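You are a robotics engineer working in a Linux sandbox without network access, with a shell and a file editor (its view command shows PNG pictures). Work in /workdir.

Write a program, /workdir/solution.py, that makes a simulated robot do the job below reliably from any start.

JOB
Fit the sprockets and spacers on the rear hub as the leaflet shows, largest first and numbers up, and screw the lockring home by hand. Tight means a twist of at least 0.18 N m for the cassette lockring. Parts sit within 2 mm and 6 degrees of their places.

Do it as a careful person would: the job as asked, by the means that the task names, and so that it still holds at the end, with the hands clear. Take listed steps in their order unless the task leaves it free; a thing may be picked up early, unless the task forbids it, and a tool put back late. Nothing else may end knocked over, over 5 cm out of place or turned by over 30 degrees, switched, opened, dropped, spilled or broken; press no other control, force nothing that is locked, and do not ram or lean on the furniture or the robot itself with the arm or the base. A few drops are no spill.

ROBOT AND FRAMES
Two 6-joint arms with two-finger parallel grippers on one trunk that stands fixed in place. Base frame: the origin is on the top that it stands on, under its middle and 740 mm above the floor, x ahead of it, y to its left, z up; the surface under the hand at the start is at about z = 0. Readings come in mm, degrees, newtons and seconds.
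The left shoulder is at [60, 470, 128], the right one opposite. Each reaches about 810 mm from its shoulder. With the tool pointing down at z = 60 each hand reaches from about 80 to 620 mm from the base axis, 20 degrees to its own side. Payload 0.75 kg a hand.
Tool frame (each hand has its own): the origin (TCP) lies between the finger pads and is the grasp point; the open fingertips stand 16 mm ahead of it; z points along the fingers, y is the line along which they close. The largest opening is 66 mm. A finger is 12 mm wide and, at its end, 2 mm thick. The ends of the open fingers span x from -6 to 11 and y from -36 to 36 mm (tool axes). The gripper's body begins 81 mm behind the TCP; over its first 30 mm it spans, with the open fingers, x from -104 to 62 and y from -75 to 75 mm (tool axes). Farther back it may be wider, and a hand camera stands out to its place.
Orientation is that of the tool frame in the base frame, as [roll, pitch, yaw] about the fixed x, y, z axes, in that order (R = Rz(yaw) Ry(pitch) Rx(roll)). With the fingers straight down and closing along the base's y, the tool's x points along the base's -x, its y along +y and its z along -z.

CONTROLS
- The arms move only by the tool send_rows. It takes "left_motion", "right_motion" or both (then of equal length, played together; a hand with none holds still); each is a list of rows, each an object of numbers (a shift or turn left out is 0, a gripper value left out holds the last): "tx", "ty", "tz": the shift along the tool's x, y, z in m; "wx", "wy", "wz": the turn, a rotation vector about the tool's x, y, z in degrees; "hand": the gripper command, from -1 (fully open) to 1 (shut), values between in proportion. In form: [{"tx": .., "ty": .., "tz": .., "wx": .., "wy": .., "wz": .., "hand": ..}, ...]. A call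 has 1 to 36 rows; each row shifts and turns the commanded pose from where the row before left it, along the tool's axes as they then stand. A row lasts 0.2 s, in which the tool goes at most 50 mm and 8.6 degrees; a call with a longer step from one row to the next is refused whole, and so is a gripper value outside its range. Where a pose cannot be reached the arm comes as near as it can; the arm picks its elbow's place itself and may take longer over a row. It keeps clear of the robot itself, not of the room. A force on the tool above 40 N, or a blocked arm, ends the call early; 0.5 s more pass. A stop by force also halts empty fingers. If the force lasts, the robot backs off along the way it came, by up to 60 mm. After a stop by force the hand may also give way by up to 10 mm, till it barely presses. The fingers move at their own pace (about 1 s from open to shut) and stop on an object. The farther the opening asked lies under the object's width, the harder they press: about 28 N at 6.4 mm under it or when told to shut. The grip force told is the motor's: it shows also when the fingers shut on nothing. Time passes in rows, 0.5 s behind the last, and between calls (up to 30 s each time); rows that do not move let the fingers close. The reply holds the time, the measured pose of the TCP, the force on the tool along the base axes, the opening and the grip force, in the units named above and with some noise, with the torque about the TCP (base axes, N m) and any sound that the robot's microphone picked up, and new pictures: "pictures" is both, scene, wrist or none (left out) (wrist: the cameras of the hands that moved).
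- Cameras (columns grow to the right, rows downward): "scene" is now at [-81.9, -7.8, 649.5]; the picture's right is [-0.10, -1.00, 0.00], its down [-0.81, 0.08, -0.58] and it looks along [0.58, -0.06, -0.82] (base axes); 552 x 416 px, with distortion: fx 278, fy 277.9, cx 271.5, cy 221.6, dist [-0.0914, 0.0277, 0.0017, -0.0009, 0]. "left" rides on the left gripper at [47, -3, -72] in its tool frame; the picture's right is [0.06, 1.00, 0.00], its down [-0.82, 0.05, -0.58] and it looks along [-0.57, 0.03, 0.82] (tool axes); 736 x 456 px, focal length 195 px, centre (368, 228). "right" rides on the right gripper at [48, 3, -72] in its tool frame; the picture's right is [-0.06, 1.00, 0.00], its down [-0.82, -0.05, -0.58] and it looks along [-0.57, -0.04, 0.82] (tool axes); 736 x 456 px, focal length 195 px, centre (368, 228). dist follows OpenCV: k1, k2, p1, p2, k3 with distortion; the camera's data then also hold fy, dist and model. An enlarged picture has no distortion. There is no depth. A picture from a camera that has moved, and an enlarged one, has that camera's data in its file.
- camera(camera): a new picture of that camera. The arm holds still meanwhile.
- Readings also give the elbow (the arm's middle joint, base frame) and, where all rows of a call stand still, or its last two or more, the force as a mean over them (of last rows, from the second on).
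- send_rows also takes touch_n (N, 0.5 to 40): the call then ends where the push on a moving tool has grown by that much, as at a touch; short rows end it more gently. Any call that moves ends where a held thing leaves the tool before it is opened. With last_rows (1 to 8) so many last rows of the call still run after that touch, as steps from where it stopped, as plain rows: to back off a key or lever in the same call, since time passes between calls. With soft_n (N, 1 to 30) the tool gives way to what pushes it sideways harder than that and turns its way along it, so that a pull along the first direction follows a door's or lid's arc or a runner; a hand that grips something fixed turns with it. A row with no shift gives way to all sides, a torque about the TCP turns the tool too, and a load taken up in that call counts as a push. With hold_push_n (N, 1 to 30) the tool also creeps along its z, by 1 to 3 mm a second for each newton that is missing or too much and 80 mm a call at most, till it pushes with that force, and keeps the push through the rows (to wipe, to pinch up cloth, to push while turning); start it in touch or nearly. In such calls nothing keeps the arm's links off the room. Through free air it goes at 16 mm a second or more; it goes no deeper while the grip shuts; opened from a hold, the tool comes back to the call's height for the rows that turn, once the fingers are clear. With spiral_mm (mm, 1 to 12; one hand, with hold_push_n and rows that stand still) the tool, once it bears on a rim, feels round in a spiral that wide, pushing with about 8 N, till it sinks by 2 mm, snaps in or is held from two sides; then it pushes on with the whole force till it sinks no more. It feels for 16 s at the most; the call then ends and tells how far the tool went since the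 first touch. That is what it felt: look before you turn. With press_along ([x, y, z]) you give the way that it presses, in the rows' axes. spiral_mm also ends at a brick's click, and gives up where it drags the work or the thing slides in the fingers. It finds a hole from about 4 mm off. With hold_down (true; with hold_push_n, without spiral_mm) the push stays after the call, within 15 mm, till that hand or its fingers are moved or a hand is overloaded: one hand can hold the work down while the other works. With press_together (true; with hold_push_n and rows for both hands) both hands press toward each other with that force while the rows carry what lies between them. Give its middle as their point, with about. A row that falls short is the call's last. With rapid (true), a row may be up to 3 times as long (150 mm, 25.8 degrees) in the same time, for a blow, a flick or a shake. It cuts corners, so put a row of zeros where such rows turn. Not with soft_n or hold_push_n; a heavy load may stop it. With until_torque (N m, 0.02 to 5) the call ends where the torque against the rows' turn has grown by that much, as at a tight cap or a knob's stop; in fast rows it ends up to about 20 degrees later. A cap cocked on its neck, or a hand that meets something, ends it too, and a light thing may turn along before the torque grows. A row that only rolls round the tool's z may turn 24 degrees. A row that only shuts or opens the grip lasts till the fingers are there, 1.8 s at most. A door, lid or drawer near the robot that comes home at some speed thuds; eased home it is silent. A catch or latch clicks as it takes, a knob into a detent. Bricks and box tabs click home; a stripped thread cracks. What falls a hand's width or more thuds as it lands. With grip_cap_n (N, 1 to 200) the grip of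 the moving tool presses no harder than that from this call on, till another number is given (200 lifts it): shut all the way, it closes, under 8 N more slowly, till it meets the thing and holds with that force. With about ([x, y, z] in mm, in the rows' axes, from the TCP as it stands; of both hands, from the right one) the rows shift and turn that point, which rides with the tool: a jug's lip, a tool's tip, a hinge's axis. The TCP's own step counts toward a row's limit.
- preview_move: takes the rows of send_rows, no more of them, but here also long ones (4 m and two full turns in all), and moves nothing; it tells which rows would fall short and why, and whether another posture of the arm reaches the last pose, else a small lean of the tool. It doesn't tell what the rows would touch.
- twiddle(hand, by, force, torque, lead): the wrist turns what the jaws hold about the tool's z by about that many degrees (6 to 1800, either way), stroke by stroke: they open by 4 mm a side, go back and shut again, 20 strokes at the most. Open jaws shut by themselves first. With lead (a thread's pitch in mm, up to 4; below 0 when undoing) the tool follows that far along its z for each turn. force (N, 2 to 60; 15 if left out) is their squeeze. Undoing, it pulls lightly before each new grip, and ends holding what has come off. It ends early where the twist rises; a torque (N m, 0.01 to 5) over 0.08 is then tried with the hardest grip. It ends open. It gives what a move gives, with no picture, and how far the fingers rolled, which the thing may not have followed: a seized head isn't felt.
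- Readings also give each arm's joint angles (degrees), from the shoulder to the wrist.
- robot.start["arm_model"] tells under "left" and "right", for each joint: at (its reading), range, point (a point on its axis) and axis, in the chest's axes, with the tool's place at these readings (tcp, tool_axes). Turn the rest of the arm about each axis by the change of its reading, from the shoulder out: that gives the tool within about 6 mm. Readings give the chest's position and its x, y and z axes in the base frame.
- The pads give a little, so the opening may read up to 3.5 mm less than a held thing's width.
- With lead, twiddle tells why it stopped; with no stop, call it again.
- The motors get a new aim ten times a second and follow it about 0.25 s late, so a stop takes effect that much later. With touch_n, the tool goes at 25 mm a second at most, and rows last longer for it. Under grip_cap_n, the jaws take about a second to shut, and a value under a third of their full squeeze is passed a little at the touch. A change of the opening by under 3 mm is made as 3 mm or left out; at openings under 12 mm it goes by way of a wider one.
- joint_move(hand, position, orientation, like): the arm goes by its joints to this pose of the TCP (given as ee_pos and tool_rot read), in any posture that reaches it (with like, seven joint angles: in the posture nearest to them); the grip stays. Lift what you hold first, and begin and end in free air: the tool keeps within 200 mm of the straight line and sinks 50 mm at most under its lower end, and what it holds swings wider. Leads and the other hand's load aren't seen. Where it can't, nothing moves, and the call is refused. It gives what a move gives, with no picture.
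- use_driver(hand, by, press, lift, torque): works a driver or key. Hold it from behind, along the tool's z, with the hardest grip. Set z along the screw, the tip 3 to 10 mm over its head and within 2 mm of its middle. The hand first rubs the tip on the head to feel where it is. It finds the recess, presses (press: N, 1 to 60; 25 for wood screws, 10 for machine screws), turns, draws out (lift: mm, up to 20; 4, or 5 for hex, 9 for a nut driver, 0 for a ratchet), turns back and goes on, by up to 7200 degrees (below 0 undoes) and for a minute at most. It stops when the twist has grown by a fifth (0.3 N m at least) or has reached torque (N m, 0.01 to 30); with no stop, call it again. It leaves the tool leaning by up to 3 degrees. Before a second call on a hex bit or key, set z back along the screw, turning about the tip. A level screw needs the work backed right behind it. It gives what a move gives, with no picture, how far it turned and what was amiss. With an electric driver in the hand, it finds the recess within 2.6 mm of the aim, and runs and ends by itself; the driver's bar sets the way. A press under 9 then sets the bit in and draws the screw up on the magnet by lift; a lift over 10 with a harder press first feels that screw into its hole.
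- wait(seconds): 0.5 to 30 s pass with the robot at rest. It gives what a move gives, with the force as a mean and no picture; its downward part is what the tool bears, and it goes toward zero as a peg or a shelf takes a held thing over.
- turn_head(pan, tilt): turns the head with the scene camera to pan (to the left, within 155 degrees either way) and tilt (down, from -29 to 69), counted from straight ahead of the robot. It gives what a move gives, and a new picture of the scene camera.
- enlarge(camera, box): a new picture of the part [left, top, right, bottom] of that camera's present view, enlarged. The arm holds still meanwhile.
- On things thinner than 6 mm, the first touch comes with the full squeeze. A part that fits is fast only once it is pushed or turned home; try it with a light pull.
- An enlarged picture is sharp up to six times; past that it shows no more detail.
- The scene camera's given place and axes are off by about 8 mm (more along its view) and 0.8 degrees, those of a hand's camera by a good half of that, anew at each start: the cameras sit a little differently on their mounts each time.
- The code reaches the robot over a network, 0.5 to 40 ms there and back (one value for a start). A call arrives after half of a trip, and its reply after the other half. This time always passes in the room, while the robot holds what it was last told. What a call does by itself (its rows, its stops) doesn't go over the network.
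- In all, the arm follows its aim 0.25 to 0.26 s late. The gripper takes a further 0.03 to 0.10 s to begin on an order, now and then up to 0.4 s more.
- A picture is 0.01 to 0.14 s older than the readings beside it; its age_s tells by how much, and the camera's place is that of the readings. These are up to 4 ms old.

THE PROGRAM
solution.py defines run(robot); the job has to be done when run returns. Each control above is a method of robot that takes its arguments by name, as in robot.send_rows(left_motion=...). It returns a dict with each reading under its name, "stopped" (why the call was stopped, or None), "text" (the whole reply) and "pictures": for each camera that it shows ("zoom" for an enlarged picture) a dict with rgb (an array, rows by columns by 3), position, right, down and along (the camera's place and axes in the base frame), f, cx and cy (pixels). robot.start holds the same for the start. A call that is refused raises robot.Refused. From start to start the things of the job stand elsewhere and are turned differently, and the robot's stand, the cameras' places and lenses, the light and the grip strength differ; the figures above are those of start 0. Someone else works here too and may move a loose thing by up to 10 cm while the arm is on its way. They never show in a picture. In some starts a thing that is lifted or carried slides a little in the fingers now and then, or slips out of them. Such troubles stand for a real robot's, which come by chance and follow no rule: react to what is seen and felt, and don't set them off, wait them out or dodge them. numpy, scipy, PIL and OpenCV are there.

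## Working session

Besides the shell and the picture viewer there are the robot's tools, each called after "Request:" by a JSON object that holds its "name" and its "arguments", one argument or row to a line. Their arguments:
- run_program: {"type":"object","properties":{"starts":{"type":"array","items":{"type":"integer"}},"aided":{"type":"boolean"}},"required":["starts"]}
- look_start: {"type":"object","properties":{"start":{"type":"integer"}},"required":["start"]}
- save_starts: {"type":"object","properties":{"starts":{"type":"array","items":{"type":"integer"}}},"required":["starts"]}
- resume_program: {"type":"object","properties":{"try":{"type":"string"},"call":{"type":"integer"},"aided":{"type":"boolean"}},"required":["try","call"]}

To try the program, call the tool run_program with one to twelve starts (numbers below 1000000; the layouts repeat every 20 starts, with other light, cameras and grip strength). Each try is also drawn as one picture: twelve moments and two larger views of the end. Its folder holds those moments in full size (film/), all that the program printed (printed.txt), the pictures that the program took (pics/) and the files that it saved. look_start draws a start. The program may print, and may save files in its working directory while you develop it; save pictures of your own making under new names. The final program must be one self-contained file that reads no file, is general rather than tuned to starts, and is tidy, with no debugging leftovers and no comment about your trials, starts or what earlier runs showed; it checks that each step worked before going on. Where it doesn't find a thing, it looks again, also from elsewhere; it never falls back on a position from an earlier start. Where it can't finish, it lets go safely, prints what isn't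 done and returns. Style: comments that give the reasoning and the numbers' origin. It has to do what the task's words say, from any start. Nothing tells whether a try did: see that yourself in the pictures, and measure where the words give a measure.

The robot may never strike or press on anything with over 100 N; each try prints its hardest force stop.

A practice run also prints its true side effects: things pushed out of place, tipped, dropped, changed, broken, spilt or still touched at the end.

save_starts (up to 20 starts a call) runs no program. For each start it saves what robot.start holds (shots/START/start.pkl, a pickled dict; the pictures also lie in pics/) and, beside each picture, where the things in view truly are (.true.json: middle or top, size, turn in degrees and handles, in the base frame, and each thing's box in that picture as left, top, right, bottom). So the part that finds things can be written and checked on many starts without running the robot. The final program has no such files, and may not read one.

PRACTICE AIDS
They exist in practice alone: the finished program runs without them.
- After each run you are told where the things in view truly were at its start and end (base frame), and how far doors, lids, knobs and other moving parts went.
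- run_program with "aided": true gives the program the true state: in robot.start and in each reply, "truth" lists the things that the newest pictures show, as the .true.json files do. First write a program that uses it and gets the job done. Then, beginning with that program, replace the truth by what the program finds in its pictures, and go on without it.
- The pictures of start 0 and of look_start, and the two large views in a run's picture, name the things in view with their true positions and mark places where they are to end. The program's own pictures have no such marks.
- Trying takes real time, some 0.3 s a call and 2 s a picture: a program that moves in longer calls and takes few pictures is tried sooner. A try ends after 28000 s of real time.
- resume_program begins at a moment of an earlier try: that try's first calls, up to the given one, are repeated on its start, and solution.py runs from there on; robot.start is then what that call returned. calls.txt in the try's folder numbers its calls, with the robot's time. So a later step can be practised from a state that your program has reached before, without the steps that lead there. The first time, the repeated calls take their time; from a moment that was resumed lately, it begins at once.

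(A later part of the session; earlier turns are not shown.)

View /tmp/a.png

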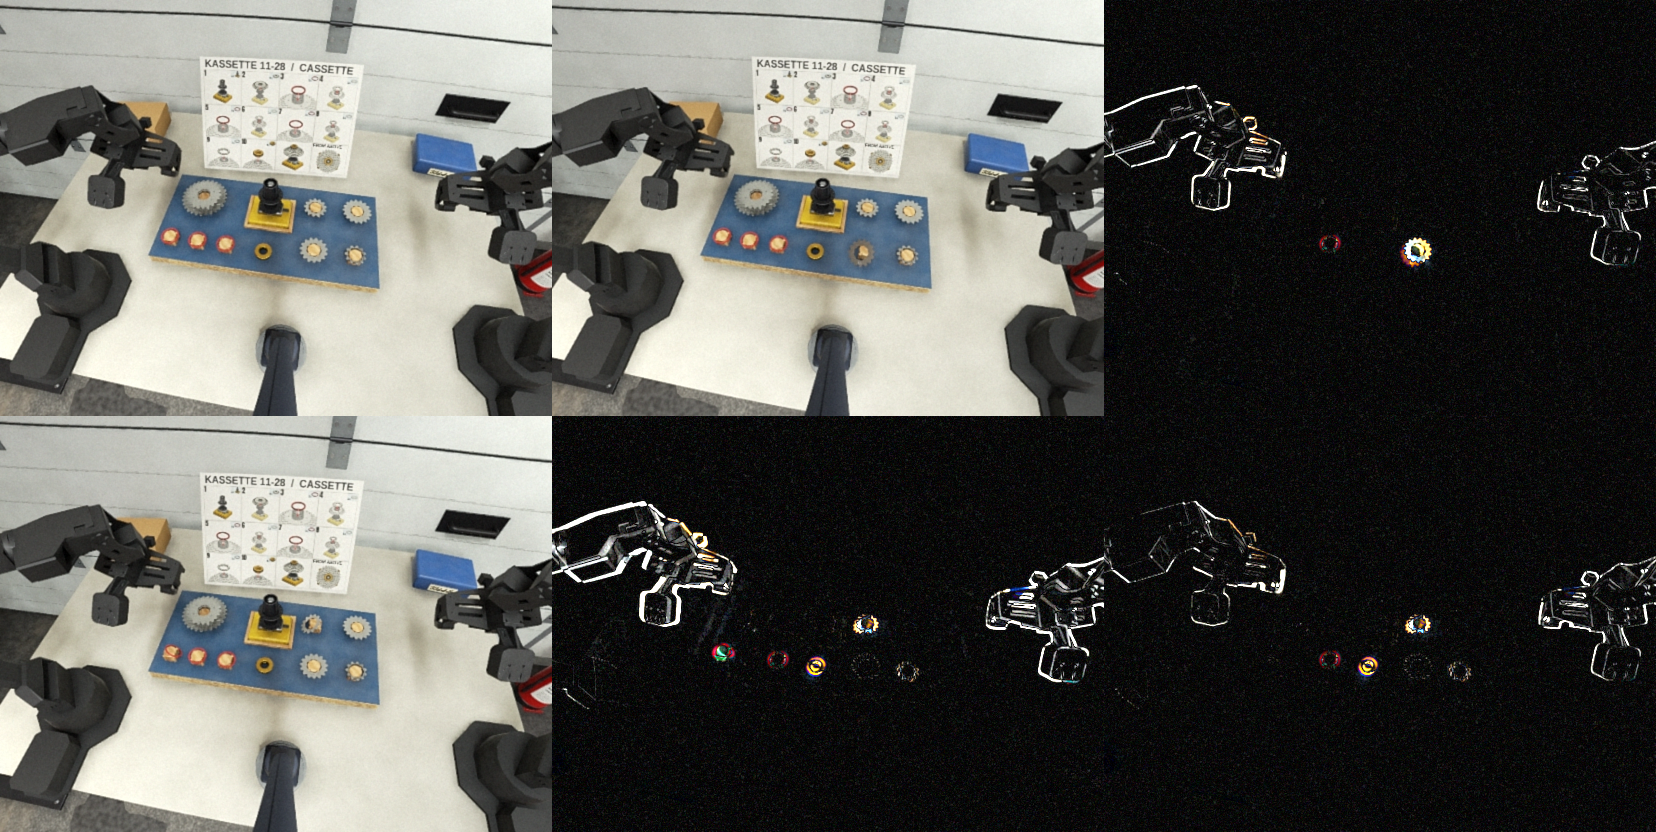

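```bash
cd /workdir && wc -l src/* && cat build.sh && cat src/a_geom.py src/b_vision.py src/c_arm.py
```

```text
   81 src/a_geom.py
  206 src/b_vision.py
  276 src/c_arm.py
   99 src/d_models.py
  121 src/e_cal.py
  161 src/f_parts.py
  144 src/g_see.py
  573 src/h_job.py
 1661 total
#!/bin/bash
# build.sh xN [run state-name]
cd /workdir; cat src/[a-z]_*.py dev/log.py dev/$1.py > solution.py
if [ -n "$2" ]; then python3 - $2 $3 <<'P'
import sys,pickle,glob,base64
d=glob.glob('/workdir/runs/%s*'%sys.argv[1])[0]
L,N=pickle.load(open(d+'/log.pkl','rb'))
i,t,k=[n for n in N if n[1]=='state' and n[2]['name']==sys.argv[2]][-1]
open('/workdir/solution.py','a').write('\nSTATE = %r\n'%base64.b64encode(pickle.dumps(k)))
print(d,'resume at call',i+len(open(d+'/calls.txt').readlines())-(len(L)-1), 'clock', L[i][2].get('clock'))
P
fi
python3 -m py_compile solution.py
import cv2
import numpy as np
from scipy.optimize import least_squares
from scipy.spatial.transform import Rotation

DEG = np.pi / 180
UP = np.array([0.0, 0.0, 1.0])


# ---------------------------------------------------------------------------
# Poses: 4 x 4 matrices in mm.  A twist is a shift and a rotation vector (rad).
# ---------------------------------------------------------------------------

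def turn(vector):
    return cv2.Rodrigues(np.asarray(vector, float))[0]


def turn_vector(matrix):
    return Rotation.from_matrix(matrix).as_rotvec()


def pose(place=(0, 0, 0), axes=None):
    T = np.eye(4)
    T[:3, 3] = place
    if axes is not None:
        T[:3, :3] = axes
    return T


def flat_pose(x, y, z, yaw=0.0):
    return pose((x, y, z), turn(UP * yaw))


def inverse(T):
    return pose(-T[:3, :3].T @ T[:3, 3], T[:3, :3].T)


def apply(T, points):
    return np.asarray(points) @ T[:3, :3].T + T[:3, 3]


def nudged(T, twist):
    """T moved by a twist in its own axes."""
    return T @ pose(twist[:3], turn(twist[3:]))


def twist_between(A, B):
    """The twist that nudges A into B."""
    D = inverse(A) @ B
    return np.r_[D[:3, 3], turn_vector(D[:3, :3])]


def raised(T, height):
    return pose(UP * height) @ T


def nearest_rotation(columns):
    U, _, V = np.linalg.svd(np.array(columns, float).T)
    return U @ V


def yaw_of(T):
    return np.arctan2(T[1, 0] - T[0, 1], T[0, 0] + T[1, 1])


def tilt_of(T):
    return np.arccos(np.clip(T[2, 2], -1, 1))


def wrapped(angle, period=2 * np.pi):
    return (angle + period / 2) % period - period / 2


def spread(mm, degrees):
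    """Six standard deviations of a twist."""
    return np.r_[np.broadcast_to(mm, 3), np.broadcast_to(degrees, 3) * DEG]


def polar(radius, angle):
    return np.stack([radius * np.cos(angle), radius * np.sin(angle)], -1)


# ---------------------------------------------------------------------------
# Pictures and edge fitting
# ---------------------------------------------------------------------------

def blueness(rgb):
    return 4 * (rgb[..., 2] - rgb[..., 0]) / (rgb.sum(-1) + 40)


def woodiness(rgb):
    return (rgb[..., 0] - rgb[..., 2] + 0.3 * rgb[..., 1]) / 130


def redness(rgb):
    return 3 * (rgb[..., 0] - rgb[..., 1]) / (rgb.sum(-1) + 40)


def greyness(rgb):
    return -4 * np.ptp(rgb, axis=-1) / (rgb.sum(-1) + 40)


def goldness(rgb):
    return 1.5 * (rgb[..., 0] + rgb[..., 1] - 2 * rgb[..., 2]) / (rgb.sum(-1) + 40)


class Edges:
    """Points on a thing's edges, in its own frame.

    `along` is the edge's direction, with the thing on its left as seen from the
    camera.  `tint` is a colour measure that is higher on the thing than beside
    it, or None where that depends on the background.  `wall` is how far the
    side goes down from the edge: where the side shows, its foot is the outline.
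    """

    def __init__(self, points, along, tint=None, wall=0.0):
        self.points = np.array(points, float)
        self.along = along / np.linalg.norm(along, axis=1, keepdims=True)
        self.tint, self.wall = tint, wall

    def outline(self, eye):
        """The points that make the outline for a camera at `eye`."""
        if not self.wall:
            return self.points
        shows = np.sum(np.cross(self.along, UP) * (eye - self.points), 1) > 0
        return self.points - np.outer(shows, UP * self.wall)


def circle(radius, z, count, centre=(0, 0), hole=False, **looks):
    angle = np.arange(count) * 2 * np.pi / count
    along = np.c_[-np.sin(angle), np.cos(angle), 0 * angle]
    return Edges(np.c_[polar(radius, angle) + centre, z + 0 * angle], -along if hole else along, **looks)


def polygon(corners, z, step, margin, **looks):
    """The sides of a counter-clockwise polygon, short of its corners by `margin`."""
    corners = np.c_[corners, np.full(len(corners), z)]
    points, along = [], []
    for a, b in zip(corners, np.roll(corners, -1, 0)):
        length = np.linalg.norm(b - a)
        for t in np.linspace(margin, length - margin, max(2, round(length / step))):
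            points.append(a + (b - a) * t / length)
            along.append(b - a)
    return Edges(points, np.array(along), **looks)


def rectangle(x, y):
    return np.array([(-x, -y), (x, -y), (x, y), (-x, y)])


def merged(edges):
    return Edges(np.vstack([e.points for e in edges]), np.vstack([e.along for e in edges]),
                 edges[0].tint, edges[0].wall)


class View:
    """A picture, with the pose of its camera in the frame of the board."""

    def __init__(self, picture, camera):
        self.rgb = np.asarray(picture["rgb"], np.float32)
        self.camera, self.focal = camera, picture["f"]
        self.centre = np.array([picture["cx"], picture["cy"]]) - 0.5
        self.size = np.array(self.rgb.shape[1::-1])
        self.hidden = np.zeros(self.rgb.shape[:2], np.float32)
        self.blurred = {}

    def pixels(self, in_camera):
        return self.centre + self.focal * in_camera[..., :2] / np.maximum(in_camera[..., 2:], 1.0)

    def project(self, points):
        return self.pixels(apply(inverse(self.camera), points))

    def scale(self, point):
        """Pixels per mm at a point."""
        return self.focal / max(apply(inverse(self.camera), point)[2], 20.0)

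    @staticmethod
    def sample(image, pixels):
        flat = pixels.reshape(-1, 2).astype(np.float32)
        rows = np.vstack([flat, np.zeros((-len(flat) % 4096, 2), np.float32)]).reshape(-1, 4096, 2)
        values = cv2.remap(image, rows, None, cv2.INTER_LINEAR, borderMode=cv2.BORDER_REPLICATE)
        return values.reshape(-1, *image.shape[2:])[:len(flat)].reshape(pixels.shape[:-1] + image.shape[2:])

    def colour(self, pixels, blur=0.8):
        if blur not in self.blurred:
            self.blurred[blur] = cv2.GaussianBlur(self.rgb, (0, 0), blur)
        return self.sample(self.blurred[blur], pixels)

    def shows(self, pixels, margin=2.0):
        inside = np.all((pixels > margin) & (pixels < self.size - 1 - margin), -1)
        return inside & (self.sample(self.hidden, pixels) < 0.01)

    def hide(self, corners):
        """Leave out what lies behind the convex body with these corners."""
        hull = cv2.convexHull(np.clip(self.project(corners), -9000, 9000).astype(np.int32))
        cv2.fillConvexPoly(self.hidden, hull, 1.0)

    def trace(self, points, along, poses):
        """Pixels and outward normals of edge points, for one pose or a stack of them."""
        T = inverse(self.camera) @ poses
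        axes = np.swapaxes(T[..., :3, :3], -1, -2)
        in_camera = points @ axes + T[..., None, :3, 3]
        pixels = self.pixels(in_camera)
        way = self.pixels(in_camera + 0.01 * along @ axes) - pixels
        normals = way[..., ::-1] * [-1, 1] / (np.linalg.norm(way, axis=-1, keepdims=True) + 1e-12)
        return pixels, normals, self.shows(pixels) & (in_camera[..., 2] > 15)

    def match(self, edges, T, reach):
        """For each edge point, the likeliest colour step within `reach` pixels across it."""
        points = edges.outline(apply(inverse(T), self.camera[:3, 3]))
        pixels, normals, visible = self.trace(points, edges.along, T)
        points, pixels, normals = points[visible], pixels[visible], normals[visible]
        if not len(points):
            return points, pixels, normals, 0
        across = np.arange(-np.ceil(reach) - 1, np.ceil(reach) + 1.1, 0.5)
        line = pixels[:, None] + across[:, None] * normals[:, None]
        colours = self.colour(line)
        step = np.linalg.norm(colours[:, 2:] - colours[:, :-2], axis=2)
        before, here, after = step[:, :-2], step[:, 1:-1], step[:, 2:]
        peak = (here >= before) & (here >= after) & (here > 4) & self.shows(line[:, 2:-2])
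        merit = np.sqrt(here)
        if edges.tint:
            tint = edges.tint(colours)
            merit = np.sqrt(np.clip(tint[:, :-4] - tint[:, 4:], 0, None))
            peak &= merit > 0.2
        merit = peak * merit * np.exp(-0.5 * (across[2:-2] / reach) ** 2)
        best = np.arange(len(points)), merit.argmax(1)
        curve = np.minimum(before[best] - 2 * here[best] + after[best], -1e-6)
        shift = across[best[1] + 2] + 0.25 * (before[best] - after[best]) / curve
        found = peak[best]
        return points[found], (pixels + shift[:, None] * normals)[found], normals[found], len(points)

    def score(self, shape, poses, slack):
        """How well each of many poses puts the shape on colour steps, give or take `slack` pixels."""
        total = 0.0
        for edges in shape:
            points = edges.outline(apply(inverse(poses[len(poses) // 2]), self.camera[:3, 3]))
            pixels, normals, visible = self.trace(points, edges.along, poses)
            blur = round(max(1.0, slack / 2))
            inner, outer = (self.colour(pixels + side * slack * normals, blur) for side in (-1, 1))
            if edges.tint:
                step = edges.tint(inner) - edges.tint(outer)
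            else:
                step = np.linalg.norm(inner - outer, axis=-1) / 150
            total = total + np.sum(visible * np.clip(step, -0.1, 0.5), -1)
        return total


class Fit:
    """The pose at which a shape's edges meet those in the pictures.

    `sights` pairs views with shapes (lists of Edges), `doubt` is the spread of
    the guess and `reaches` the narrowing search, in mm.  `share` is the part of
    the visible points that found their edge, `weight` the information matrix.
    """

    def __init__(self, sights, guess, doubt, reaches, start=None):
        T = guess if start is None else start
        for reach in reaches:
            matches, self.visible = [], 0
            for view, shape in sights:
                span = np.clip(reach * view.scale(T[:3, 3]), 2.0, 40.0)
                for edges in shape:
                    *match, visible = view.match(edges, T, span)
                    matches.append((view, max(0.4, 0.2 * span), *match))
                    self.visible += visible
            for _ in range(4):
                self.weight, self.found = np.zeros((6, 6)), 0
                pull = twist_between(guess, T) / doubt ** 2
                for view, noise, points, pixels, normals in matches:
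                    to_camera = inverse(view.camera) @ T
                    seen = apply(to_camera, points)
                    miss = np.sum((view.pixels(seen) - pixels) * normals, 1)
                    slope = np.c_[normals, -np.sum(normals * seen[:, :2], 1) / seen[:, 2]]
                    slope = (slope * view.focal / seen[:, 2:]) @ to_camera[:3, :3]
                    slope = np.c_[slope, np.cross(points, slope)]
                    # Neighbouring points err alike, so each counts as no better than a pixel.
                    trust = 1 / (1 + (miss / noise) ** 2) ** 2 / max(1.0, noise) ** 2
                    self.weight += slope.T @ (slope * trust[:, None])
                    pull += slope.T @ (miss * trust)
                    self.found += np.sum(np.abs(miss) < 0.8)
                T = nudged(T, -np.linalg.solve(self.weight + np.diag(doubt ** -2.0), pull))
        self.pose = T
        self.share = self.found / max(self.visible, 1)
        values, vectors = np.linalg.eigh(self.weight)
        self.root = np.sqrt(np.maximum(values, 0))[:, None] * vectors.T


# ---------------------------------------------------------------------------
# The arms
# ---------------------------------------------------------------------------

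class Trouble(Exception):
    """A step did not work out."""


# A finger in the tool's frame, with y counted from its pad: two convex bodies round it.
FINGER_BODIES = [
    np.array([(9, -1, 17), (-2.5, -1, 17), (9, 3, 17), (-2.5, 3, 17),
              (19, 2, -35), (-21, 2, -35), (19, 26, -35), (-21, 26, -35)]),
    np.array([(x, y, z) for x in (-24, 24) for y in (-8, 47) for z in (-35, -62)])]


def hand_axes(heading, lean, camera_ahead):
    """Tool axes with the fingers leaning by `lean` from straight down toward `heading`.

    They close across the heading.  The camera is on the side that they lean
    toward (it then looks nearly straight down), or on the other.
    """
    down = np.diag([1.0, -1.0, -1.0]) if camera_ahead else np.diag([-1.0, 1.0, -1.0])
    return turn(UP * heading) @ turn([0, -lean, 0]) @ down


def hand_for(opening):
    """The gripper command for an opening in mm."""
    return float(np.clip(1 - opening / 33.0, -1, 1))


def stride(twist):
    """The length of a step in mm; a row may go 50 mm or 8.6 degrees, so a radian counts as 300."""
    return max(np.linalg.norm(twist[:3]), 300 * np.linalg.norm(twist[3:]))


def eased(rows):
    """Shares of a way, easing in and out, that go no faster than it would in so many even rows."""
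    t = np.linspace(0, 1, max(1, int(np.ceil(1.6 * rows))) + 1)[1:]
    return t * t * (3 - 2 * t)


def camera_pose(picture):
    return pose(picture["position"], nearest_rotation([picture[k] for k in ("right", "down", "along")]))


class Arm:
    """One arm: its joints as they read, where the hand then truly is, and its moves.

    The true hand is found by a calibration of 16 numbers: the zero of each joint,
    the camera's seat, and the place and turn of the board against the base.
    """

    JOINTS = [0, 1, 3, 4, 5, 6]  # the third reading belongs to no joint
    DOUBT = np.r_[np.array([1, 1, 1, 3, 3, 4]) * DEG, spread((4, 4, 8), 0.5), [20, 20, 1.5, 0.06]]
    # Friction leaves each moving joint this far behind its command (measured).
    LAG = np.array([0.12, 0.6, 0.28, 0.1, 0.1, 0.06]) * DEG

    def __init__(self, robot, side):
        self.robot, self.side, self.sign = robot, side, 1 if side == "left" else -1
        start = robot.start
        model = start["arm_model"][side]
        chest = pose(start["chest position"], nearest_rotation(start["chest axes"]))
        self.q0 = np.array(model["at"])[self.JOINTS] * DEG
        self.limits = np.array(model["range"])[self.JOINTS] * DEG
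        self.pivots = apply(chest, np.array(model["point"])[self.JOINTS])
        self.axes = np.array(model["axis"])[self.JOINTS] @ chest[:3, :3].T
        self.axes /= np.linalg.norm(self.axes, axis=1, keepdims=True)
        self.tool0 = chest @ pose(model["tcp"], nearest_rotation(model["tool_axes"]))
        self.board = np.eye(4)
        self.calibration = np.zeros(len(self.DOUBT))
        self.bias = np.zeros(3)
        self.take(start)
        self.lens = {key: start["pictures"][side][key] for key in ("f", "cx", "cy")}
        self.lens["size"] = np.array(start["pictures"][side]["rgb"].shape[1::-1])
        self.mount = inverse(self.chain(self.q)[0]) @ camera_pose(start["pictures"][side])
        self.aim = self.q.copy()  # the command, as far as it is known

    # Kinematics

    def chain(self, q):
        """The tool's pose in the base frame, and its Jacobian."""
        T, axes, pivots = np.eye(4), [], []
        for axis, pivot, angle in zip(self.axes, self.pivots, q - self.q0):
            axes.append(T[:3, :3] @ axis)
            pivots.append(apply(T, pivot))
            R = turn(axis * angle)
            T = T @ pose(pivot - R @ pivot, R)
        T = T @ self.tool0
        return T, np.vstack([np.cross(axes, T[:3, 3] - pivots).T, np.transpose(axes)])

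    def tool(self, q=None, calibration=None):
        """The true pose of the tool in the frame of the board."""
        q = self.q if q is None else q
        c = self.calibration if calibration is None else calibration
        return inverse(self.board @ flat_pose(*c[12:])) @ self.chain(q + c[:6])[0]

    def seat(self, calibration=None):
        """The true pose of the camera in the tool's frame."""
        c = self.calibration if calibration is None else calibration
        return nudged(self.mount, c[6:12])

    def solve(self, goal, q, true=True):
        """Joint readings near q that put the tool at `goal`, or None."""
        lever = np.array([1, 1, 1, 200, 200, 200])
        if true:
            goal = self.board @ flat_pose(*self.calibration[12:]) @ goal
        for _ in range(50):
            T, jacobian = self.chain(q + true * self.calibration[:6])
            miss = lever * np.r_[goal[:3, 3] - T[:3, 3], turn_vector(goal[:3, :3] @ T[:3, :3].T)]
            if np.linalg.norm(miss) < 0.005:
                return q
            jacobian = jacobian * lever[:, None]
            step = np.linalg.solve(jacobian.T @ jacobian + np.eye(6), jacobian.T @ miss)
            q = q + step * min(1.0, 0.3 / np.abs(step).max())
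        return None

    def room(self, q, caution=1.0):
        """How far the joints are from a limit, a stretched elbow or a straight wrist."""
        if q is None:
            return -np.inf
        margins = np.array([np.min(q - self.limits[:, 0]), np.min(self.limits[:, 1] - q), q[2], np.pi - q[2], q[4]])
        return np.min(margins - caution * np.array([2, 2, 24, 22, 14]) * DEG)

    def posture(self, goal):
        """The elbow-up posture for a pose, or None if there is none."""
        for roll in (0.0, 2.0, -2.0):
            q = self.solve(goal, np.r_[self.q0[0], 0.0, 80 * DEG, 0.0, 80 * DEG, roll])
            if q is not None:
                q[5] = wrapped(q[5])
                return q if self.room(q) > 0 else None
        return None

    def reconcile(self, pairs):
        """Find the camera's told seat, and the constant by which the told tool and camera disagree."""
        rows = np.vstack([np.c_[tool[:3, :3], np.eye(3)] for tool, _ in pairs] + [0.1 * np.eye(6)[3:]])
        shifts = np.concatenate([camera[:3, 3] - tool[:3, 3] for tool, camera in pairs] + [np.zeros(3)])
        place, self.bias = np.linalg.lstsq(rows, shifts, rcond=None)[0].reshape(2, 3)
        self.mount = pose(place, nearest_rotation(sum(camera[:3, :3].T @ tool[:3, :3] for tool, camera in pairs)))

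    def calibrate(self, sights):
        """Fit the calibration to the camera's sights of the board.  Returns how far each is missed."""
        def misses(c):
            rows = [c / self.DOUBT]
            for q, camera, root in sights:
                rows.append(root @ twist_between(np.eye(4), self.tool(q, c) @ self.seat(c) @ inverse(camera)))
            return np.concatenate(rows)
        result = least_squares(misses, self.calibration, x_scale=self.DOUBT, max_nfev=12)
        self.calibration = result.x
        return np.linalg.norm(result.fun[len(self.DOUBT):].reshape(-1, 6), axis=1)

    # Readings and pictures

    def take(self, reply):
        side = self.side
        axes = Rotation.from_euler("xyz", reply[side + "_tool_rot"], degrees=True).as_matrix()
        q = np.array(reply[side + "_joint angles"])[self.JOINTS] * DEG
        self.reading = pose(reply[side + "_ee_pos"], axes)
        exact = self.solve(pose(self.bias) @ self.reading, q, true=False)
        self.q = q if exact is None else exact  # the pose is told more finely than the joints
        self.opening = reply[side + "_opening"]
        self.force = np.array(reply[side + "_force"])
        self.reply = reply

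    def view(self, picture):
        self.q = self.joints_for(picture, self.q)
        return self.view_from(picture, self.q, self.opening)

    def joints_for(self, picture, near):
        q = self.solve(camera_pose(picture) @ inverse(self.mount), near, true=False)
        return near if q is None else q

    def view_from(self, picture, q, opening):
        view = View(picture, self.tool(q) @ self.seat())
        for side in (-1, 1):
            for body in FINGER_BODIES:
                view.hide(apply(self.tool(q), (body + [0, opening / 2, 0]) * [1, side, 1]))
        return view

    def look_at(self, point, radius):
        """An enlarged picture of a ball round a point."""
        lens, size = self.lens, self.lens["size"]
        x, y, z = apply(inverse(self.tool() @ self.seat()), point)
        if z < 20:
            raise Trouble("the %s camera faces away from what it should see" % self.side)
        centre = np.array([lens["cx"], lens["cy"]]) + lens["f"] * np.array([x, y]) / z
        # Past six times an enlargement shows no more.
        half = size / 2 * np.clip(2 * radius * lens["f"] * np.linalg.norm([x, y, z]) / z ** 2 / size[1], 1 / 6, 1)
        centre = np.clip(centre, half, size - half)
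        box = [int(round(v)) for v in np.r_[centre - half, centre + half]]
        return self.view(self.robot.enlarge(camera=self.side, box=box)["pictures"]["zoom"])

    # Moves

    def send(self, aims, hand=None, rest=2, **options):
        """Command these joint values, a row each, and rest.  Returns why it stopped, or None."""
        rows, before = [], self.chain(self.aim)[0]
        for self.aim in aims:
            after = self.chain(self.aim)[0]
            step = twist_between(before, after) / [1000, 1000, 1000, DEG, DEG, DEG]
            rows.append(dict(zip(("tx", "ty", "tz", "wx", "wy", "wz"), map(float, step))))
            before = after
        rows += [{} for _ in range(rest)]
        if hand is not None:
            rows[0]["hand"] = hand
        for first in range(0, len(rows), 36):
            self.take(self.robot.send_rows(**{self.side + "_motion": rows[first:first + 36]}, **options))
            if self.reply["stopped"]:
                self.aim = self.q.copy()
                return self.reply["stopped"]
        if np.linalg.norm(twist_between(before, self.chain(self.q)[0])[:3]) > 35:
            self.aim = self.q.copy()
            return "it fell short"
        return None

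    def follow(self, path, **options):
        """Take the joints through a path, leading each by its lag."""
        start, aims = self.q, []
        lead = np.clip(self.aim - self.q, -self.LAG, self.LAG)
        for before, q in zip([start] + path, path):
            lead = np.clip(lead + 4 * (q - before), -self.LAG, self.LAG)
            aims.append(q + lead)
        stopped = self.send(aims, **options)
        if stopped:
            raise Trouble("the %s arm was stopped: %s" % (self.side, stopped))
        return lead

    def path(self, poses):
        """The joint values for a row of poses, with more rows put in where a step is too long."""
        path, before = [self.q], self.tool()
        for goal in poses:
            twist = twist_between(before, goal)
            count = 1 + int(stride(twist) / 36)
            for share in np.arange(1, count + 1) / count:
                path.append(self.solve(nudged(before, twist * share), path[-1]))
                if self.room(path[-1], 0.3) < 0:
                    raise Trouble("the %s arm cannot reach that far" % self.side)
            before = goal
        return path[1:]

    def line(self, goal, speed):
        """The joint path of a straight move; `speed` in mm a row."""
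        start = self.tool()
        twist = twist_between(start, goal)
        return self.path([nudged(start, twist * share) for share in eased(stride(twist) / speed)])

    def swing(self, goal, speed=40.0):
        """The path straight through joint space to the joint values `goal`."""
        poses = [self.chain(q)[0] for q in np.linspace(self.q, goal, 11)]
        length = 10 * max(stride(twist_between(a, b)) for a, b in zip(poses, poses[1:]))
        return [self.q + (goal - self.q) * share for share in eased(length / speed)]

    def go(self, path, **options):
        """A move through free air, which also tells how the command lies against the readings."""
        lead = self.follow(path, **options)
        self.aim = self.aim + 0.7 * (self.q + lead - self.aim)

    def move(self, goal, speed=30.0, **options):
        self.go(self.line(goal, speed), **options)

    def through(self, poses):
        """Command a row for each pose, whether or not the hand can follow: it gives by about 1.5 N a mm."""
        self.follow(self.path(poses))

    def grip(self, opening):
        """Ask for an opening in mm; the fingers take a second from open to shut."""
        self.send([], hand=hand_for(opening), rest=4 + int(abs(opening - self.opening) / 13))

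    def relax(self):
        """Take back the command to where the hand is, so that it does not spring on when it lets go."""
        self.send([self.q])

    def roll(self, degrees, pace, **options):
        """Turn the wrist alone, `pace` degrees a row."""
        shares = np.linspace(0, 1, int(np.ceil(abs(degrees) / pace)) + 1)[1:]
        return self.send([self.aim + np.eye(6)[5] * degrees * DEG * share for share in shares], **options)
```

```bash
cd /workdir && cat src/d_models.py src/e_cal.py src/f_parts.py
```

```text
# ---------------------------------------------------------------------------
# The work board and the parts, measured in enlarged pictures.  The board's frame
# has its origin under the board's middle, on the table, with x away from the robot.
# ---------------------------------------------------------------------------

BOARD_TOP = 30.0
BOARD_HALF = (130.0, 270.0)
PEG_TOP = 52.0
RIB_TOP = 48.0  # the parts rest on ribs round the pegs
PEGS = [(45, 175), (-80, 89), (60, -215), (-80, 157), (-65, -115), (-80, 225), (55, -110), (-65, -210)]
HUB_PLACE = (30.0, 0.0)
HUB_TOP = 153.0
SPLINE_PITCH = 40 * DEG

MAT = polygon(rectangle(129.6, 269.6) + (0.3, 0), BOARD_TOP, 5, 5, tint=blueness)
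FRAME = polygon(rectangle(49.15, 59.15) + HUB_PLACE, 37.8, 4, 3, tint=lambda rgb: -blueness(rgb))
ROUGH_BOARD = [polygon(rectangle(*BOARD_HALF), BOARD_TOP, 18, 5, tint=blueness),
               merged([circle(13.9, PEG_TOP, 7, peg, tint=woodiness) for peg in PEGS[1:]])]


def teeth(count, z, wall):
    """A sprocket's outline, for a 12.7 mm chain, with a gap toward -y."""
    tip = 6.35 / np.sin(np.pi / count) + 1.7

    def outline(u):
        depth = np.interp(np.abs(u - np.round(u)), [0, .06, .12, .18, .25, .32, .38, .44, .5],
                          [5.16, 4.97, 4.57, 3.62, 2.18, 0.93, 0.05, 0, 0])
        return np.c_[polar(tip - depth, (u / count - 0.25) * 2 * np.pi), z + 0 * u]
    u = np.add.outer(np.arange(count), [-.45, -.3, -.2, -.09, 0, .09, .2, .3, .45]).ravel()
    return Edges(outline(u), outline(u + 0.015) - outline(u - 0.015), wall=wall)


def bore(z):
    """The splined bore: nine notches, one toward -y."""
    points, along = [], []
    for notch in np.arange(9) * SPLINE_PITCH - np.pi / 2:
        for radius, degrees in ((17.44, -5), (17.44, 0), (17.44, 5), (16.25, 15), (16.25, 20), (16.25, 25)):
            points.append(polar(radius, notch + degrees * DEG))
            along.append(polar(1, notch + (degrees - 90) * DEG))
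        for side in (-1, 1):
            points.append(polar(16.9, notch + side * 10.1 * DEG))
            along.append(polar(side, notch + side * 10.1 * DEG))
    flat = np.zeros(len(points))
    return Edges(np.c_[points, flat + z], np.c_[along, flat])


def hexagon(apothem, z):
    return polygon(polar(apothem / np.cos(30 * DEG), (np.arange(6) * 60 - 90) * DEG), z, 0.8, 0.8)


# The axle's nut in the recess of the hub, from the middle of the hub's top.  It shows through a held ring.
NUT = [hexagon(5.65, -2.0), hexagon(6.52, -2.7)]


def scene_colours(picture, points):
    """The colours that the head's camera sees at points of the base frame, and where they tell anything."""
    seen = apply(inverse(camera_pose(picture)), points)
    flat = seen[..., :2] / np.maximum(seen[..., 2:], 1.0)
    square = np.minimum(np.sum(flat ** 2, -1, keepdims=True), 2.0)
    view, distortion = View(picture, np.eye(4)), picture["dist"]
    pixels = view.centre + view.focal * flat * (1 + distortion[0] * square + distortion[1] * square ** 2)
    rgb = view.colour(pixels)
    return rgb, view.shows(pixels) & (rgb.mean(-1) > 35)  # the arms are black


def find_board(picture):
    """How well the head's camera shows a blue board, and its pose in the base frame, to about 15 mm."""
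    cell = 4.0
    x, y = np.meshgrid(np.arange(-100, 800, cell), np.arange(-600, 600, cell), indexing="ij")
    rgb, lit = scene_colours(picture, np.dstack([x, y, BOARD_TOP + 0 * x]))
    blue = np.where(lit, np.where(blueness(rgb) > 0.3, 1.0, -1.0), 0.0).astype(np.float32)
    best = (0.0, None)
    u, v = np.meshgrid(*[np.arange(-85, 86) * cell] * 2, indexing="ij")
    for yaw in np.arange(-30, 31, 2) * DEG:
        beyond = np.maximum(np.abs(u * np.cos(yaw) + v * np.sin(yaw)) - BOARD_HALF[0],
                            np.abs(v * np.cos(yaw) - u * np.sin(yaw)) - BOARD_HALF[1])
        band = (-np.sign(beyond) * (np.abs(beyond) < 24)).astype(np.float32)
        merit = cv2.filter2D(blue, -1, band, borderType=cv2.BORDER_CONSTANT) / np.abs(band).sum()
        at = np.unravel_index(merit.argmax(), merit.shape)
        if merit[at] > best[0]:
            best = (merit[at], flat_pose(x[at], y[at], 0, yaw))
    return best


def fit_board(view, search):
    """Fit the mat and the vise's frame, first trying turns of the camera up to `search` degrees."""
    eye = view.camera[:3, 3]
    far = np.sum(np.cross(FRAME.along, UP) * (eye - FRAME.points), 1) < 0  # the near sides show their foot
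    shape = [MAT, Edges(FRAME.points[far], FRAME.along[far], FRAME.tint)]
    view.hide([(HUB_PLACE[0] + x, HUB_PLACE[1] + y, z) for x in (-32, 32) for y in (-32, 32) for z in (40, HUB_TOP)])
    if not search:
        return Fit([(view, shape)], np.eye(4), spread(40, 10), (2, 1, 1))
    steps = np.arange(-search, search + 0.1, 2) * DEG
    poses = np.array([view.camera @ pose((0, 0, z), turn((a, b, c))) @ inverse(view.camera)
                      for z in (-12, 0, 12) for a in steps for b in steps for c in steps])
    starts = poses[np.argsort(-view.score(ROUGH_BOARD, poses, 4.0))[:4]]
    fits = [Fit([(view, shape)], np.eye(4), spread(40, 10), (10, 6, 3, 1, 1), start) for start in starts]
    return max(fits, key=lambda fit: fit.found)


# ---------------------------------------------------------------------------
# Getting about, and calibrating a hand against the board
# ---------------------------------------------------------------------------

TIP = 16.0  # the fingertips stand this far ahead of the tool's origin
TRAVEL_HEIGHT = HUB_TOP + 27  # of the fingertips: clears the hub with a part in hand and a sagging arm


def tips_at(place, axes):
    """The tool pose that puts the point between the fingertips at `place`."""
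    return pose(np.asarray(place, float) - TIP * axes[:, 2], axes)


def tips_of(tool):
    return apply(tool, (0, 0, TIP))


def aloft(tool):
    return raised(tool, max(0.0, TRAVEL_HEIGHT - tips_of(tool)[2]))


def azimuth(arm, place):
    """The direction from the arm's shoulder to a place."""
    x, y = np.asarray(place[:2]) - apply(inverse(arm.board), arm.pivots[0])[:2]
    return np.arctan2(y, x)


def rise(arm):
    if tips_of(arm.tool())[2] < TRAVEL_HEIGHT - 8:
        arm.move(aloft(arm.tool()))


def travel(arm, goal, **options):
    """Go to a pose: straight if it is close by, else up, over everything and down."""
    twist = twist_between(arm.tool(), goal)
    if np.linalg.norm(twist[:3]) > 45 or np.linalg.norm(twist[3:]) > 20 * DEG:
        q = arm.posture(aloft(goal))
        if q is None:
            raise Trouble("the %s arm cannot reach that far" % arm.side)
        rise(arm)
        arm.go(arm.swing(q), **options)
    arm.move(goal, **options)


def settle(arm, goal, across, height):
    """Move slowly, and again, until the fingertips are within so many mm: the joints stick and slip."""
    for _ in range(5):
        arm.move(goal, 4)
        miss = tips_of(arm.tool()) - tips_of(goal)
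        if np.linalg.norm(miss[:2]) < across and abs(miss[2]) < height:
            return


def park(arm, camera_ahead=True):
    """Put the hand to its own side, high up and out of the other's way."""
    axes = hand_axes(-0.1 * arm.sign, 0.35, camera_ahead)
    rise(arm)
    arm.go(arm.swing(arm.posture(inverse(arm.board) @ pose((270, 280 * arm.sign, 230), axes))))


def reaches(arm, goals, room):
    return all(arm.room(arm.posture(goal)) > room for goal in goals)


def heading_for(arm, goals, preferred):
    """The heading near the preferred one that keeps the joints well off their limits at all `goals`."""
    def merit(heading):
        postures = [arm.posture(goal) for goal in goals(heading)]
        room = min(arm.room(q) for q in postures)
        if room < 0:
            return -np.inf
        return min(room, 8 * DEG) - 0.2 * abs(heading - preferred)
    for span in (40, 176):
        best = max(preferred + np.arange(-span, span + 1, 8) * DEG, key=merit)
        if merit(best) > -np.inf:
            return best
    raise Trouble("the %s arm finds no posture" % arm.side)


# Where the left hand looks at the board from (mirrored for the right): the place of the
# fingertips, heading, lean, camera ahead.  They vary every joint over its working range.
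STATIONS = [(-70, 120, 230, 10, 0, False), (-90, 170, 140, 60, -15, False), (-60, 110, 200, -60, 5, False),
            (-50, 40, 200, 0, 25, False), (-20, 40, 200, 30, 30, True), (-40, 170, 130, 40, 20, True),
            (20, 170, 140, 70, 0, True)]


def sight(arm, shot, search):
    """What a picture tells of the camera's pose against the board."""
    view = arm.view_from(*shot)
    fit = fit_board(view, search)
    log('   station share %.2f found %d' % (fit.share, fit.found))  # dbg
    return shot[1], inverse(fit.pose) @ view.camera, fit.root


def calibrate(arm):
    """Look at the board from several postures until the hand's true place is known.  True if it is."""
    shots, pairs, sights = [], [], []
    arm.calibration = np.zeros_like(arm.calibration)
    for x, y, z, heading, lean, camera_ahead in STATIONS:
        place = (x, y * arm.sign, z)
        axes = hand_axes(azimuth(arm, place) + arm.sign * heading * DEG, lean * DEG, camera_ahead)
        q = arm.posture(tips_at(place, axes))
        if q is None:
            continue
        arm.go(arm.swing(q))
        picture = arm.robot.camera(camera=arm.side)["pictures"][arm.side]
        pairs.append((arm.reading, camera_pose(picture)))
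        shots.append((picture, arm.joints_for(picture, arm.q), arm.opening))
        # The hand starts up to 6 degrees off; each picture narrows that down.
        sights.append(sight(arm, shots[-1], (8, 6, 4, 4, 2, 2, 2)[len(sights)]))
        arm.calibrate(sights)
    arm.reconcile(pairs)
    shots = [(picture, arm.joints_for(picture, q), opening) for picture, q, opening in shots]
    arm.calibrate([(shot[1], *seen[1:]) for shot, seen in zip(shots, sights)])
    # Fit all pictures again, from where the calibration now puts them.
    misses = arm.calibrate([sight(arm, shot, 0) for shot in shots])
    log(arm.side, 'calibrated', misses)  # dbg
    # Right fits agree to within some 6 standard deviations; a wrong edge is off by tens.
    return len(misses) >= 5 and misses.max() < 15


# ---------------------------------------------------------------------------
# The parts and the ways to hold them
# ---------------------------------------------------------------------------

class Grip:
    """A way to take a ring.

    The tool's point `pad` (x, z) goes to the ring's point `hold` (along the hand's heading,
    across it, up); by default that is the fingertips' lowest corner.  The shut fingers then
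    stand `width` apart.  `play` is how much lower and higher the ring may safely sit in them.
    """

    def __init__(self, hold, width, lean, camera_ahead=True, pad=None, play=(-2.5, 2.2), wedged=False):
        x, z = pad or (-1.7 if camera_ahead else 8.3, TIP)
        self.pad = np.array([x, 0, z])
        self.tool = pose(hold, hand_axes(0, lean * DEG, camera_ahead)) @ pose(-self.pad)
        self.width, self.play, self.wedged = width, play, wedged
        self.side = np.sign(hold[1])
        self.open = min(width + 11, 66)

    def at(self, ring, heading, ahead=0.0, above=0.0):
        """The tool's pose at a ring, or so far ahead of and above that."""
        return ring @ flat_pose(0, 0, 0, heading - yaw_of(ring)) @ flat_pose(ahead, 0, above) @ self.tool


class Hold:
    """A ring in the fingers; `ring` is its pose in the tool's frame."""

    def __init__(self, grip, ring, heading):
        self.grip, self.bearing, self.taken_at = grip, heading - yaw_of(ring), ring[2, 3]
        self.ring = self.meant = inverse(grip.at(ring, heading)) @ ring
        # A ring goes over a post tilted.  Held by its wall, it has that side high, so that
        # pressing down levels it; held across, it has the side away from the hand high.
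        self.way = flat_pose(0, 0, 0, self.bearing + grip.side * 90 * DEG)

    def over(self, post, ahead, across, above, tilt):
        """The tool pose that holds the ring so far from a post's top; `ahead` is toward its high side."""
        ring = post @ self.way @ pose((ahead, across, above), turn((0, -tilt * DEG, 0))) @ inverse(self.way)
        return ring @ inverse(self.ring)

    def against(self, post, tool):
        """The ring's pose against a post, in those same directions."""
        return inverse(post @ self.way) @ tool @ self.ring @ self.way


class Part:
    """A ring-shaped part; its origin is the middle of its underside.

    `shape` holds its edges, outline first, and `rough` circles that fit it at any turn.
    `home` is where it is laid out and `seat` the height at which it belongs on the hub.
    """

    def __init__(self, name, shape, rough, radius, thickness, home, seat, grip, teeth=0):
        self.name, self.shape, self.rough, self.teeth = name, shape, rough, teeth
        self.radius, self.reach, self.thickness, self.seat, self.grip = radius, radius, thickness, seat, grip
        self.home = self.pose = flat_pose(*home)
        self.side = "left" if home[1] >= 0 else "right"
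        self.hold = None

    def post(self, place, turned):
        """The pose for it at a place.  Sprockets are laid out in line with the hub's
        splines and keep that turn; a plain ring may take any."""
        return flat_pose(*place, 0.0 if self.teeth else turned)

    def stray_grips(self):
        """Grips that work on the bare mat: one finger in the bore and one outside."""
        wall = self.radius - BORE
        low = max(self.thickness - 5, -1)
        return [Grip((lean / 9 - 5, side * (BORE + wall / 2), low), wall - 1, lean, camera_ahead)
                for lean in (3, 18, 33) for side in (-1, 1) for camera_ahead in (True, False)]


BORE = 16.8


def sprocket(name, count, thickness, peg, seat, grip):
    radius = 6.35 / np.sin(np.pi / count)
    rough = [circle(radius - 0.9, thickness, 24, tint=greyness), circle(radius - 0.9, thickness, 24),
             circle(BORE, thickness, 12, hole=True, tint=greyness), circle(BORE, thickness, 12, hole=True)]
    return Part(name, [teeth(count, thickness, 2), bore(thickness)], rough, radius + 0.4, thickness,
                (*peg, RIB_TOP), seat, grip, count)


def cluster(peg, seat):
    # The three joined sprockets are too wide for the hand and are taken by their wall, the
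    # inner finger 5 mm down the bore.  That leaves 7 mm of the bore free for the hub.
    part = sprocket("sprocket cluster", 21, 12.2, peg, seat, Grip((-4.8, 29.3, 7.4), 27.5, 8, play=(-1.2, 3)))
    part.shape = [teeth(28, 2.2, 2.2), teeth(21, 12.2, 0), bore(12.2)]
    part.rough.append(circle(55.8, 2.2, 24, tint=greyness))
    part.reach = 59
    return part


def spacer(number, peg, seat):
    shape = [circle(20.85, 2.8, 72, tint=redness, wall=2.8), circle(17.6, 2.8, 72, hole=True, tint=redness, wall=2.8)]
    rough = [circle(22.5, 2.8, 24, tint=redness), circle(16.0, 2.8, 24, hole=True, tint=redness)]
    return Part(number + " spacer", shape, rough, 20.85, 2.8, (*peg, RIB_TOP), seat, Grip((-1.5, 0, -4.2), 40.4, 24))


def lockring():
    shape = [circle(19.6, 13.4, 60), circle(10.5, 13.5, 48, hole=True)]
    rough = [circle(19.6, 13.4, 24, tint=goldness), circle(10.5, 13.4, 16, hole=True)]
    # Upright and on the axis of the wrist, which turns it.
    part = Part("lockring", shape, rough, 19.6, 13.5, (-82, 0, BOARD_TOP), 147, Grip((0, 0, 10), 37.6, 0, False, (0, TIP)))
    part.stray_grips = lambda: [Grip((lean / 9 - 5, 0, 8), 37.6, lean, camera_ahead)
                                for lean in (3, 18, 33) for camera_ahead in (True, False)]
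    return part


def cassette():
    """The parts in the leaflet's order.  The hand leans so that its camera looks down on them."""
    # The 17-tooth is 70 mm across, 4 more than the hand opens.  The open fingers reach past its
    # middle and are drawn back until it wedges between their rear edges.
    wedge = Grip((4.5, 0, -1.5), 65, 35, pad=(-8.4, -3), wedged=True)
    return [cluster(PEGS[0], 122),
            spacer("first", PEGS[1], 134),
            sprocket("17-tooth sprocket", 17, 2, PEGS[2], 137, wedge),
            spacer("second", PEGS[3], 139),
            sprocket("15-tooth sprocket", 15, 2, PEGS[4], 142, Grip((-1.5, 0, -4.5), 61.7, 28)),
            spacer("third", PEGS[5], 144),
            sprocket("13-tooth sprocket", 13, 2, PEGS[6], 147, Grip((-1.5, 0, -4.2), 53.8, 28)),
            # The fingertips must stay above the collar's foot, or they stand on the 13-tooth.
            sprocket("collared sprocket", 11, 5, PEGS[7], 149, Grip((-1.5, 0, 0.3), 45.8, 28, play=(-1.5, 1.3))),
            lockring()]


class Relief:
    """How high the board and the things on it stand, on a grid of millimetres, with 2 to spare."""

    def __init__(self, parts, board):
        discs = [(HUB_PLACE, 30, 116), (HUB_PLACE, 17.5, HUB_TOP)]  # the flanges and the splines
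        for place, radius in (((0, 0, 0), 55), ((60, 470, 0), 100), ((60, -470, 0), 100)):  # the trunk and the shoulders
            discs.append((apply(inverse(board), place)[:2], radius, 400))
        for peg in PEGS:
            discs += [(peg, 22, RIB_TOP), (peg, 15, PEG_TOP)]
        for part in parts:
            x, y, z = part.pose[:3, 3]
            discs += [((x, y), part.reach, z + min(part.thickness, 7.2)), ((x, y), part.radius, z + part.thickness)]
        x, y = np.ogrid[-700:700, -700:700]
        self.tops = np.where(x > 200, 265.0, 0.0) + 0 * y  # the leaflet stands behind the board
        for (u, v), half, top in (((0, 0), BOARD_HALF, BOARD_TOP), (HUB_PLACE, (51, 61), 38), (HUB_PLACE, (42, 52), 48)):
            self.tops = np.maximum(self.tops, top * ((np.abs(x - u) < half[0]) & (np.abs(y - v) < half[1])))
        for (u, v), radius, top in discs:
            self.tops = np.maximum(self.tops, top * (np.hypot(x - u, y - v) < radius + 2))

    def under(self, points):
        cells = np.clip(np.rint(points[..., :2]).astype(int) + 700, 0, 1399)
        return self.tops[cells[..., 0], cells[..., 1]]

    def clearance(self, tool, opening):
        """How far the hand stays clear.  Its tips may touch; farther up it should keep some way off."""
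        sections = [(16, (-2, 8.5), (0, 3)), (0, (-7.5, 12), (0, 9)), (-18, (-14, 0, 15), (0, 17)),
                    (-35, (-21, 0, 19), (0, 26)), (-60, (-24, 0, 24), (0, 24, 47))]
        fingers = [(x, side * (opening / 2 + y), z) for z, xs, ys in sections for x in xs for y in ys for side in (-1, 1)]
        body = [(x, y, -81) for x in np.linspace(-104, 62, 13) for y in np.linspace(-75, 75, 11)]
        camera = [(x, y, -60) for x in (40, 58, 75) for y in (-20, 0, 20)]
        hand = np.array(fingers + body + camera)
        points = apply(tool, hand)
        return np.min(points[:, 2] - self.under(points) - np.clip(0.15 * (TIP - hand[:, 2]), 0, 8) + 3)
```

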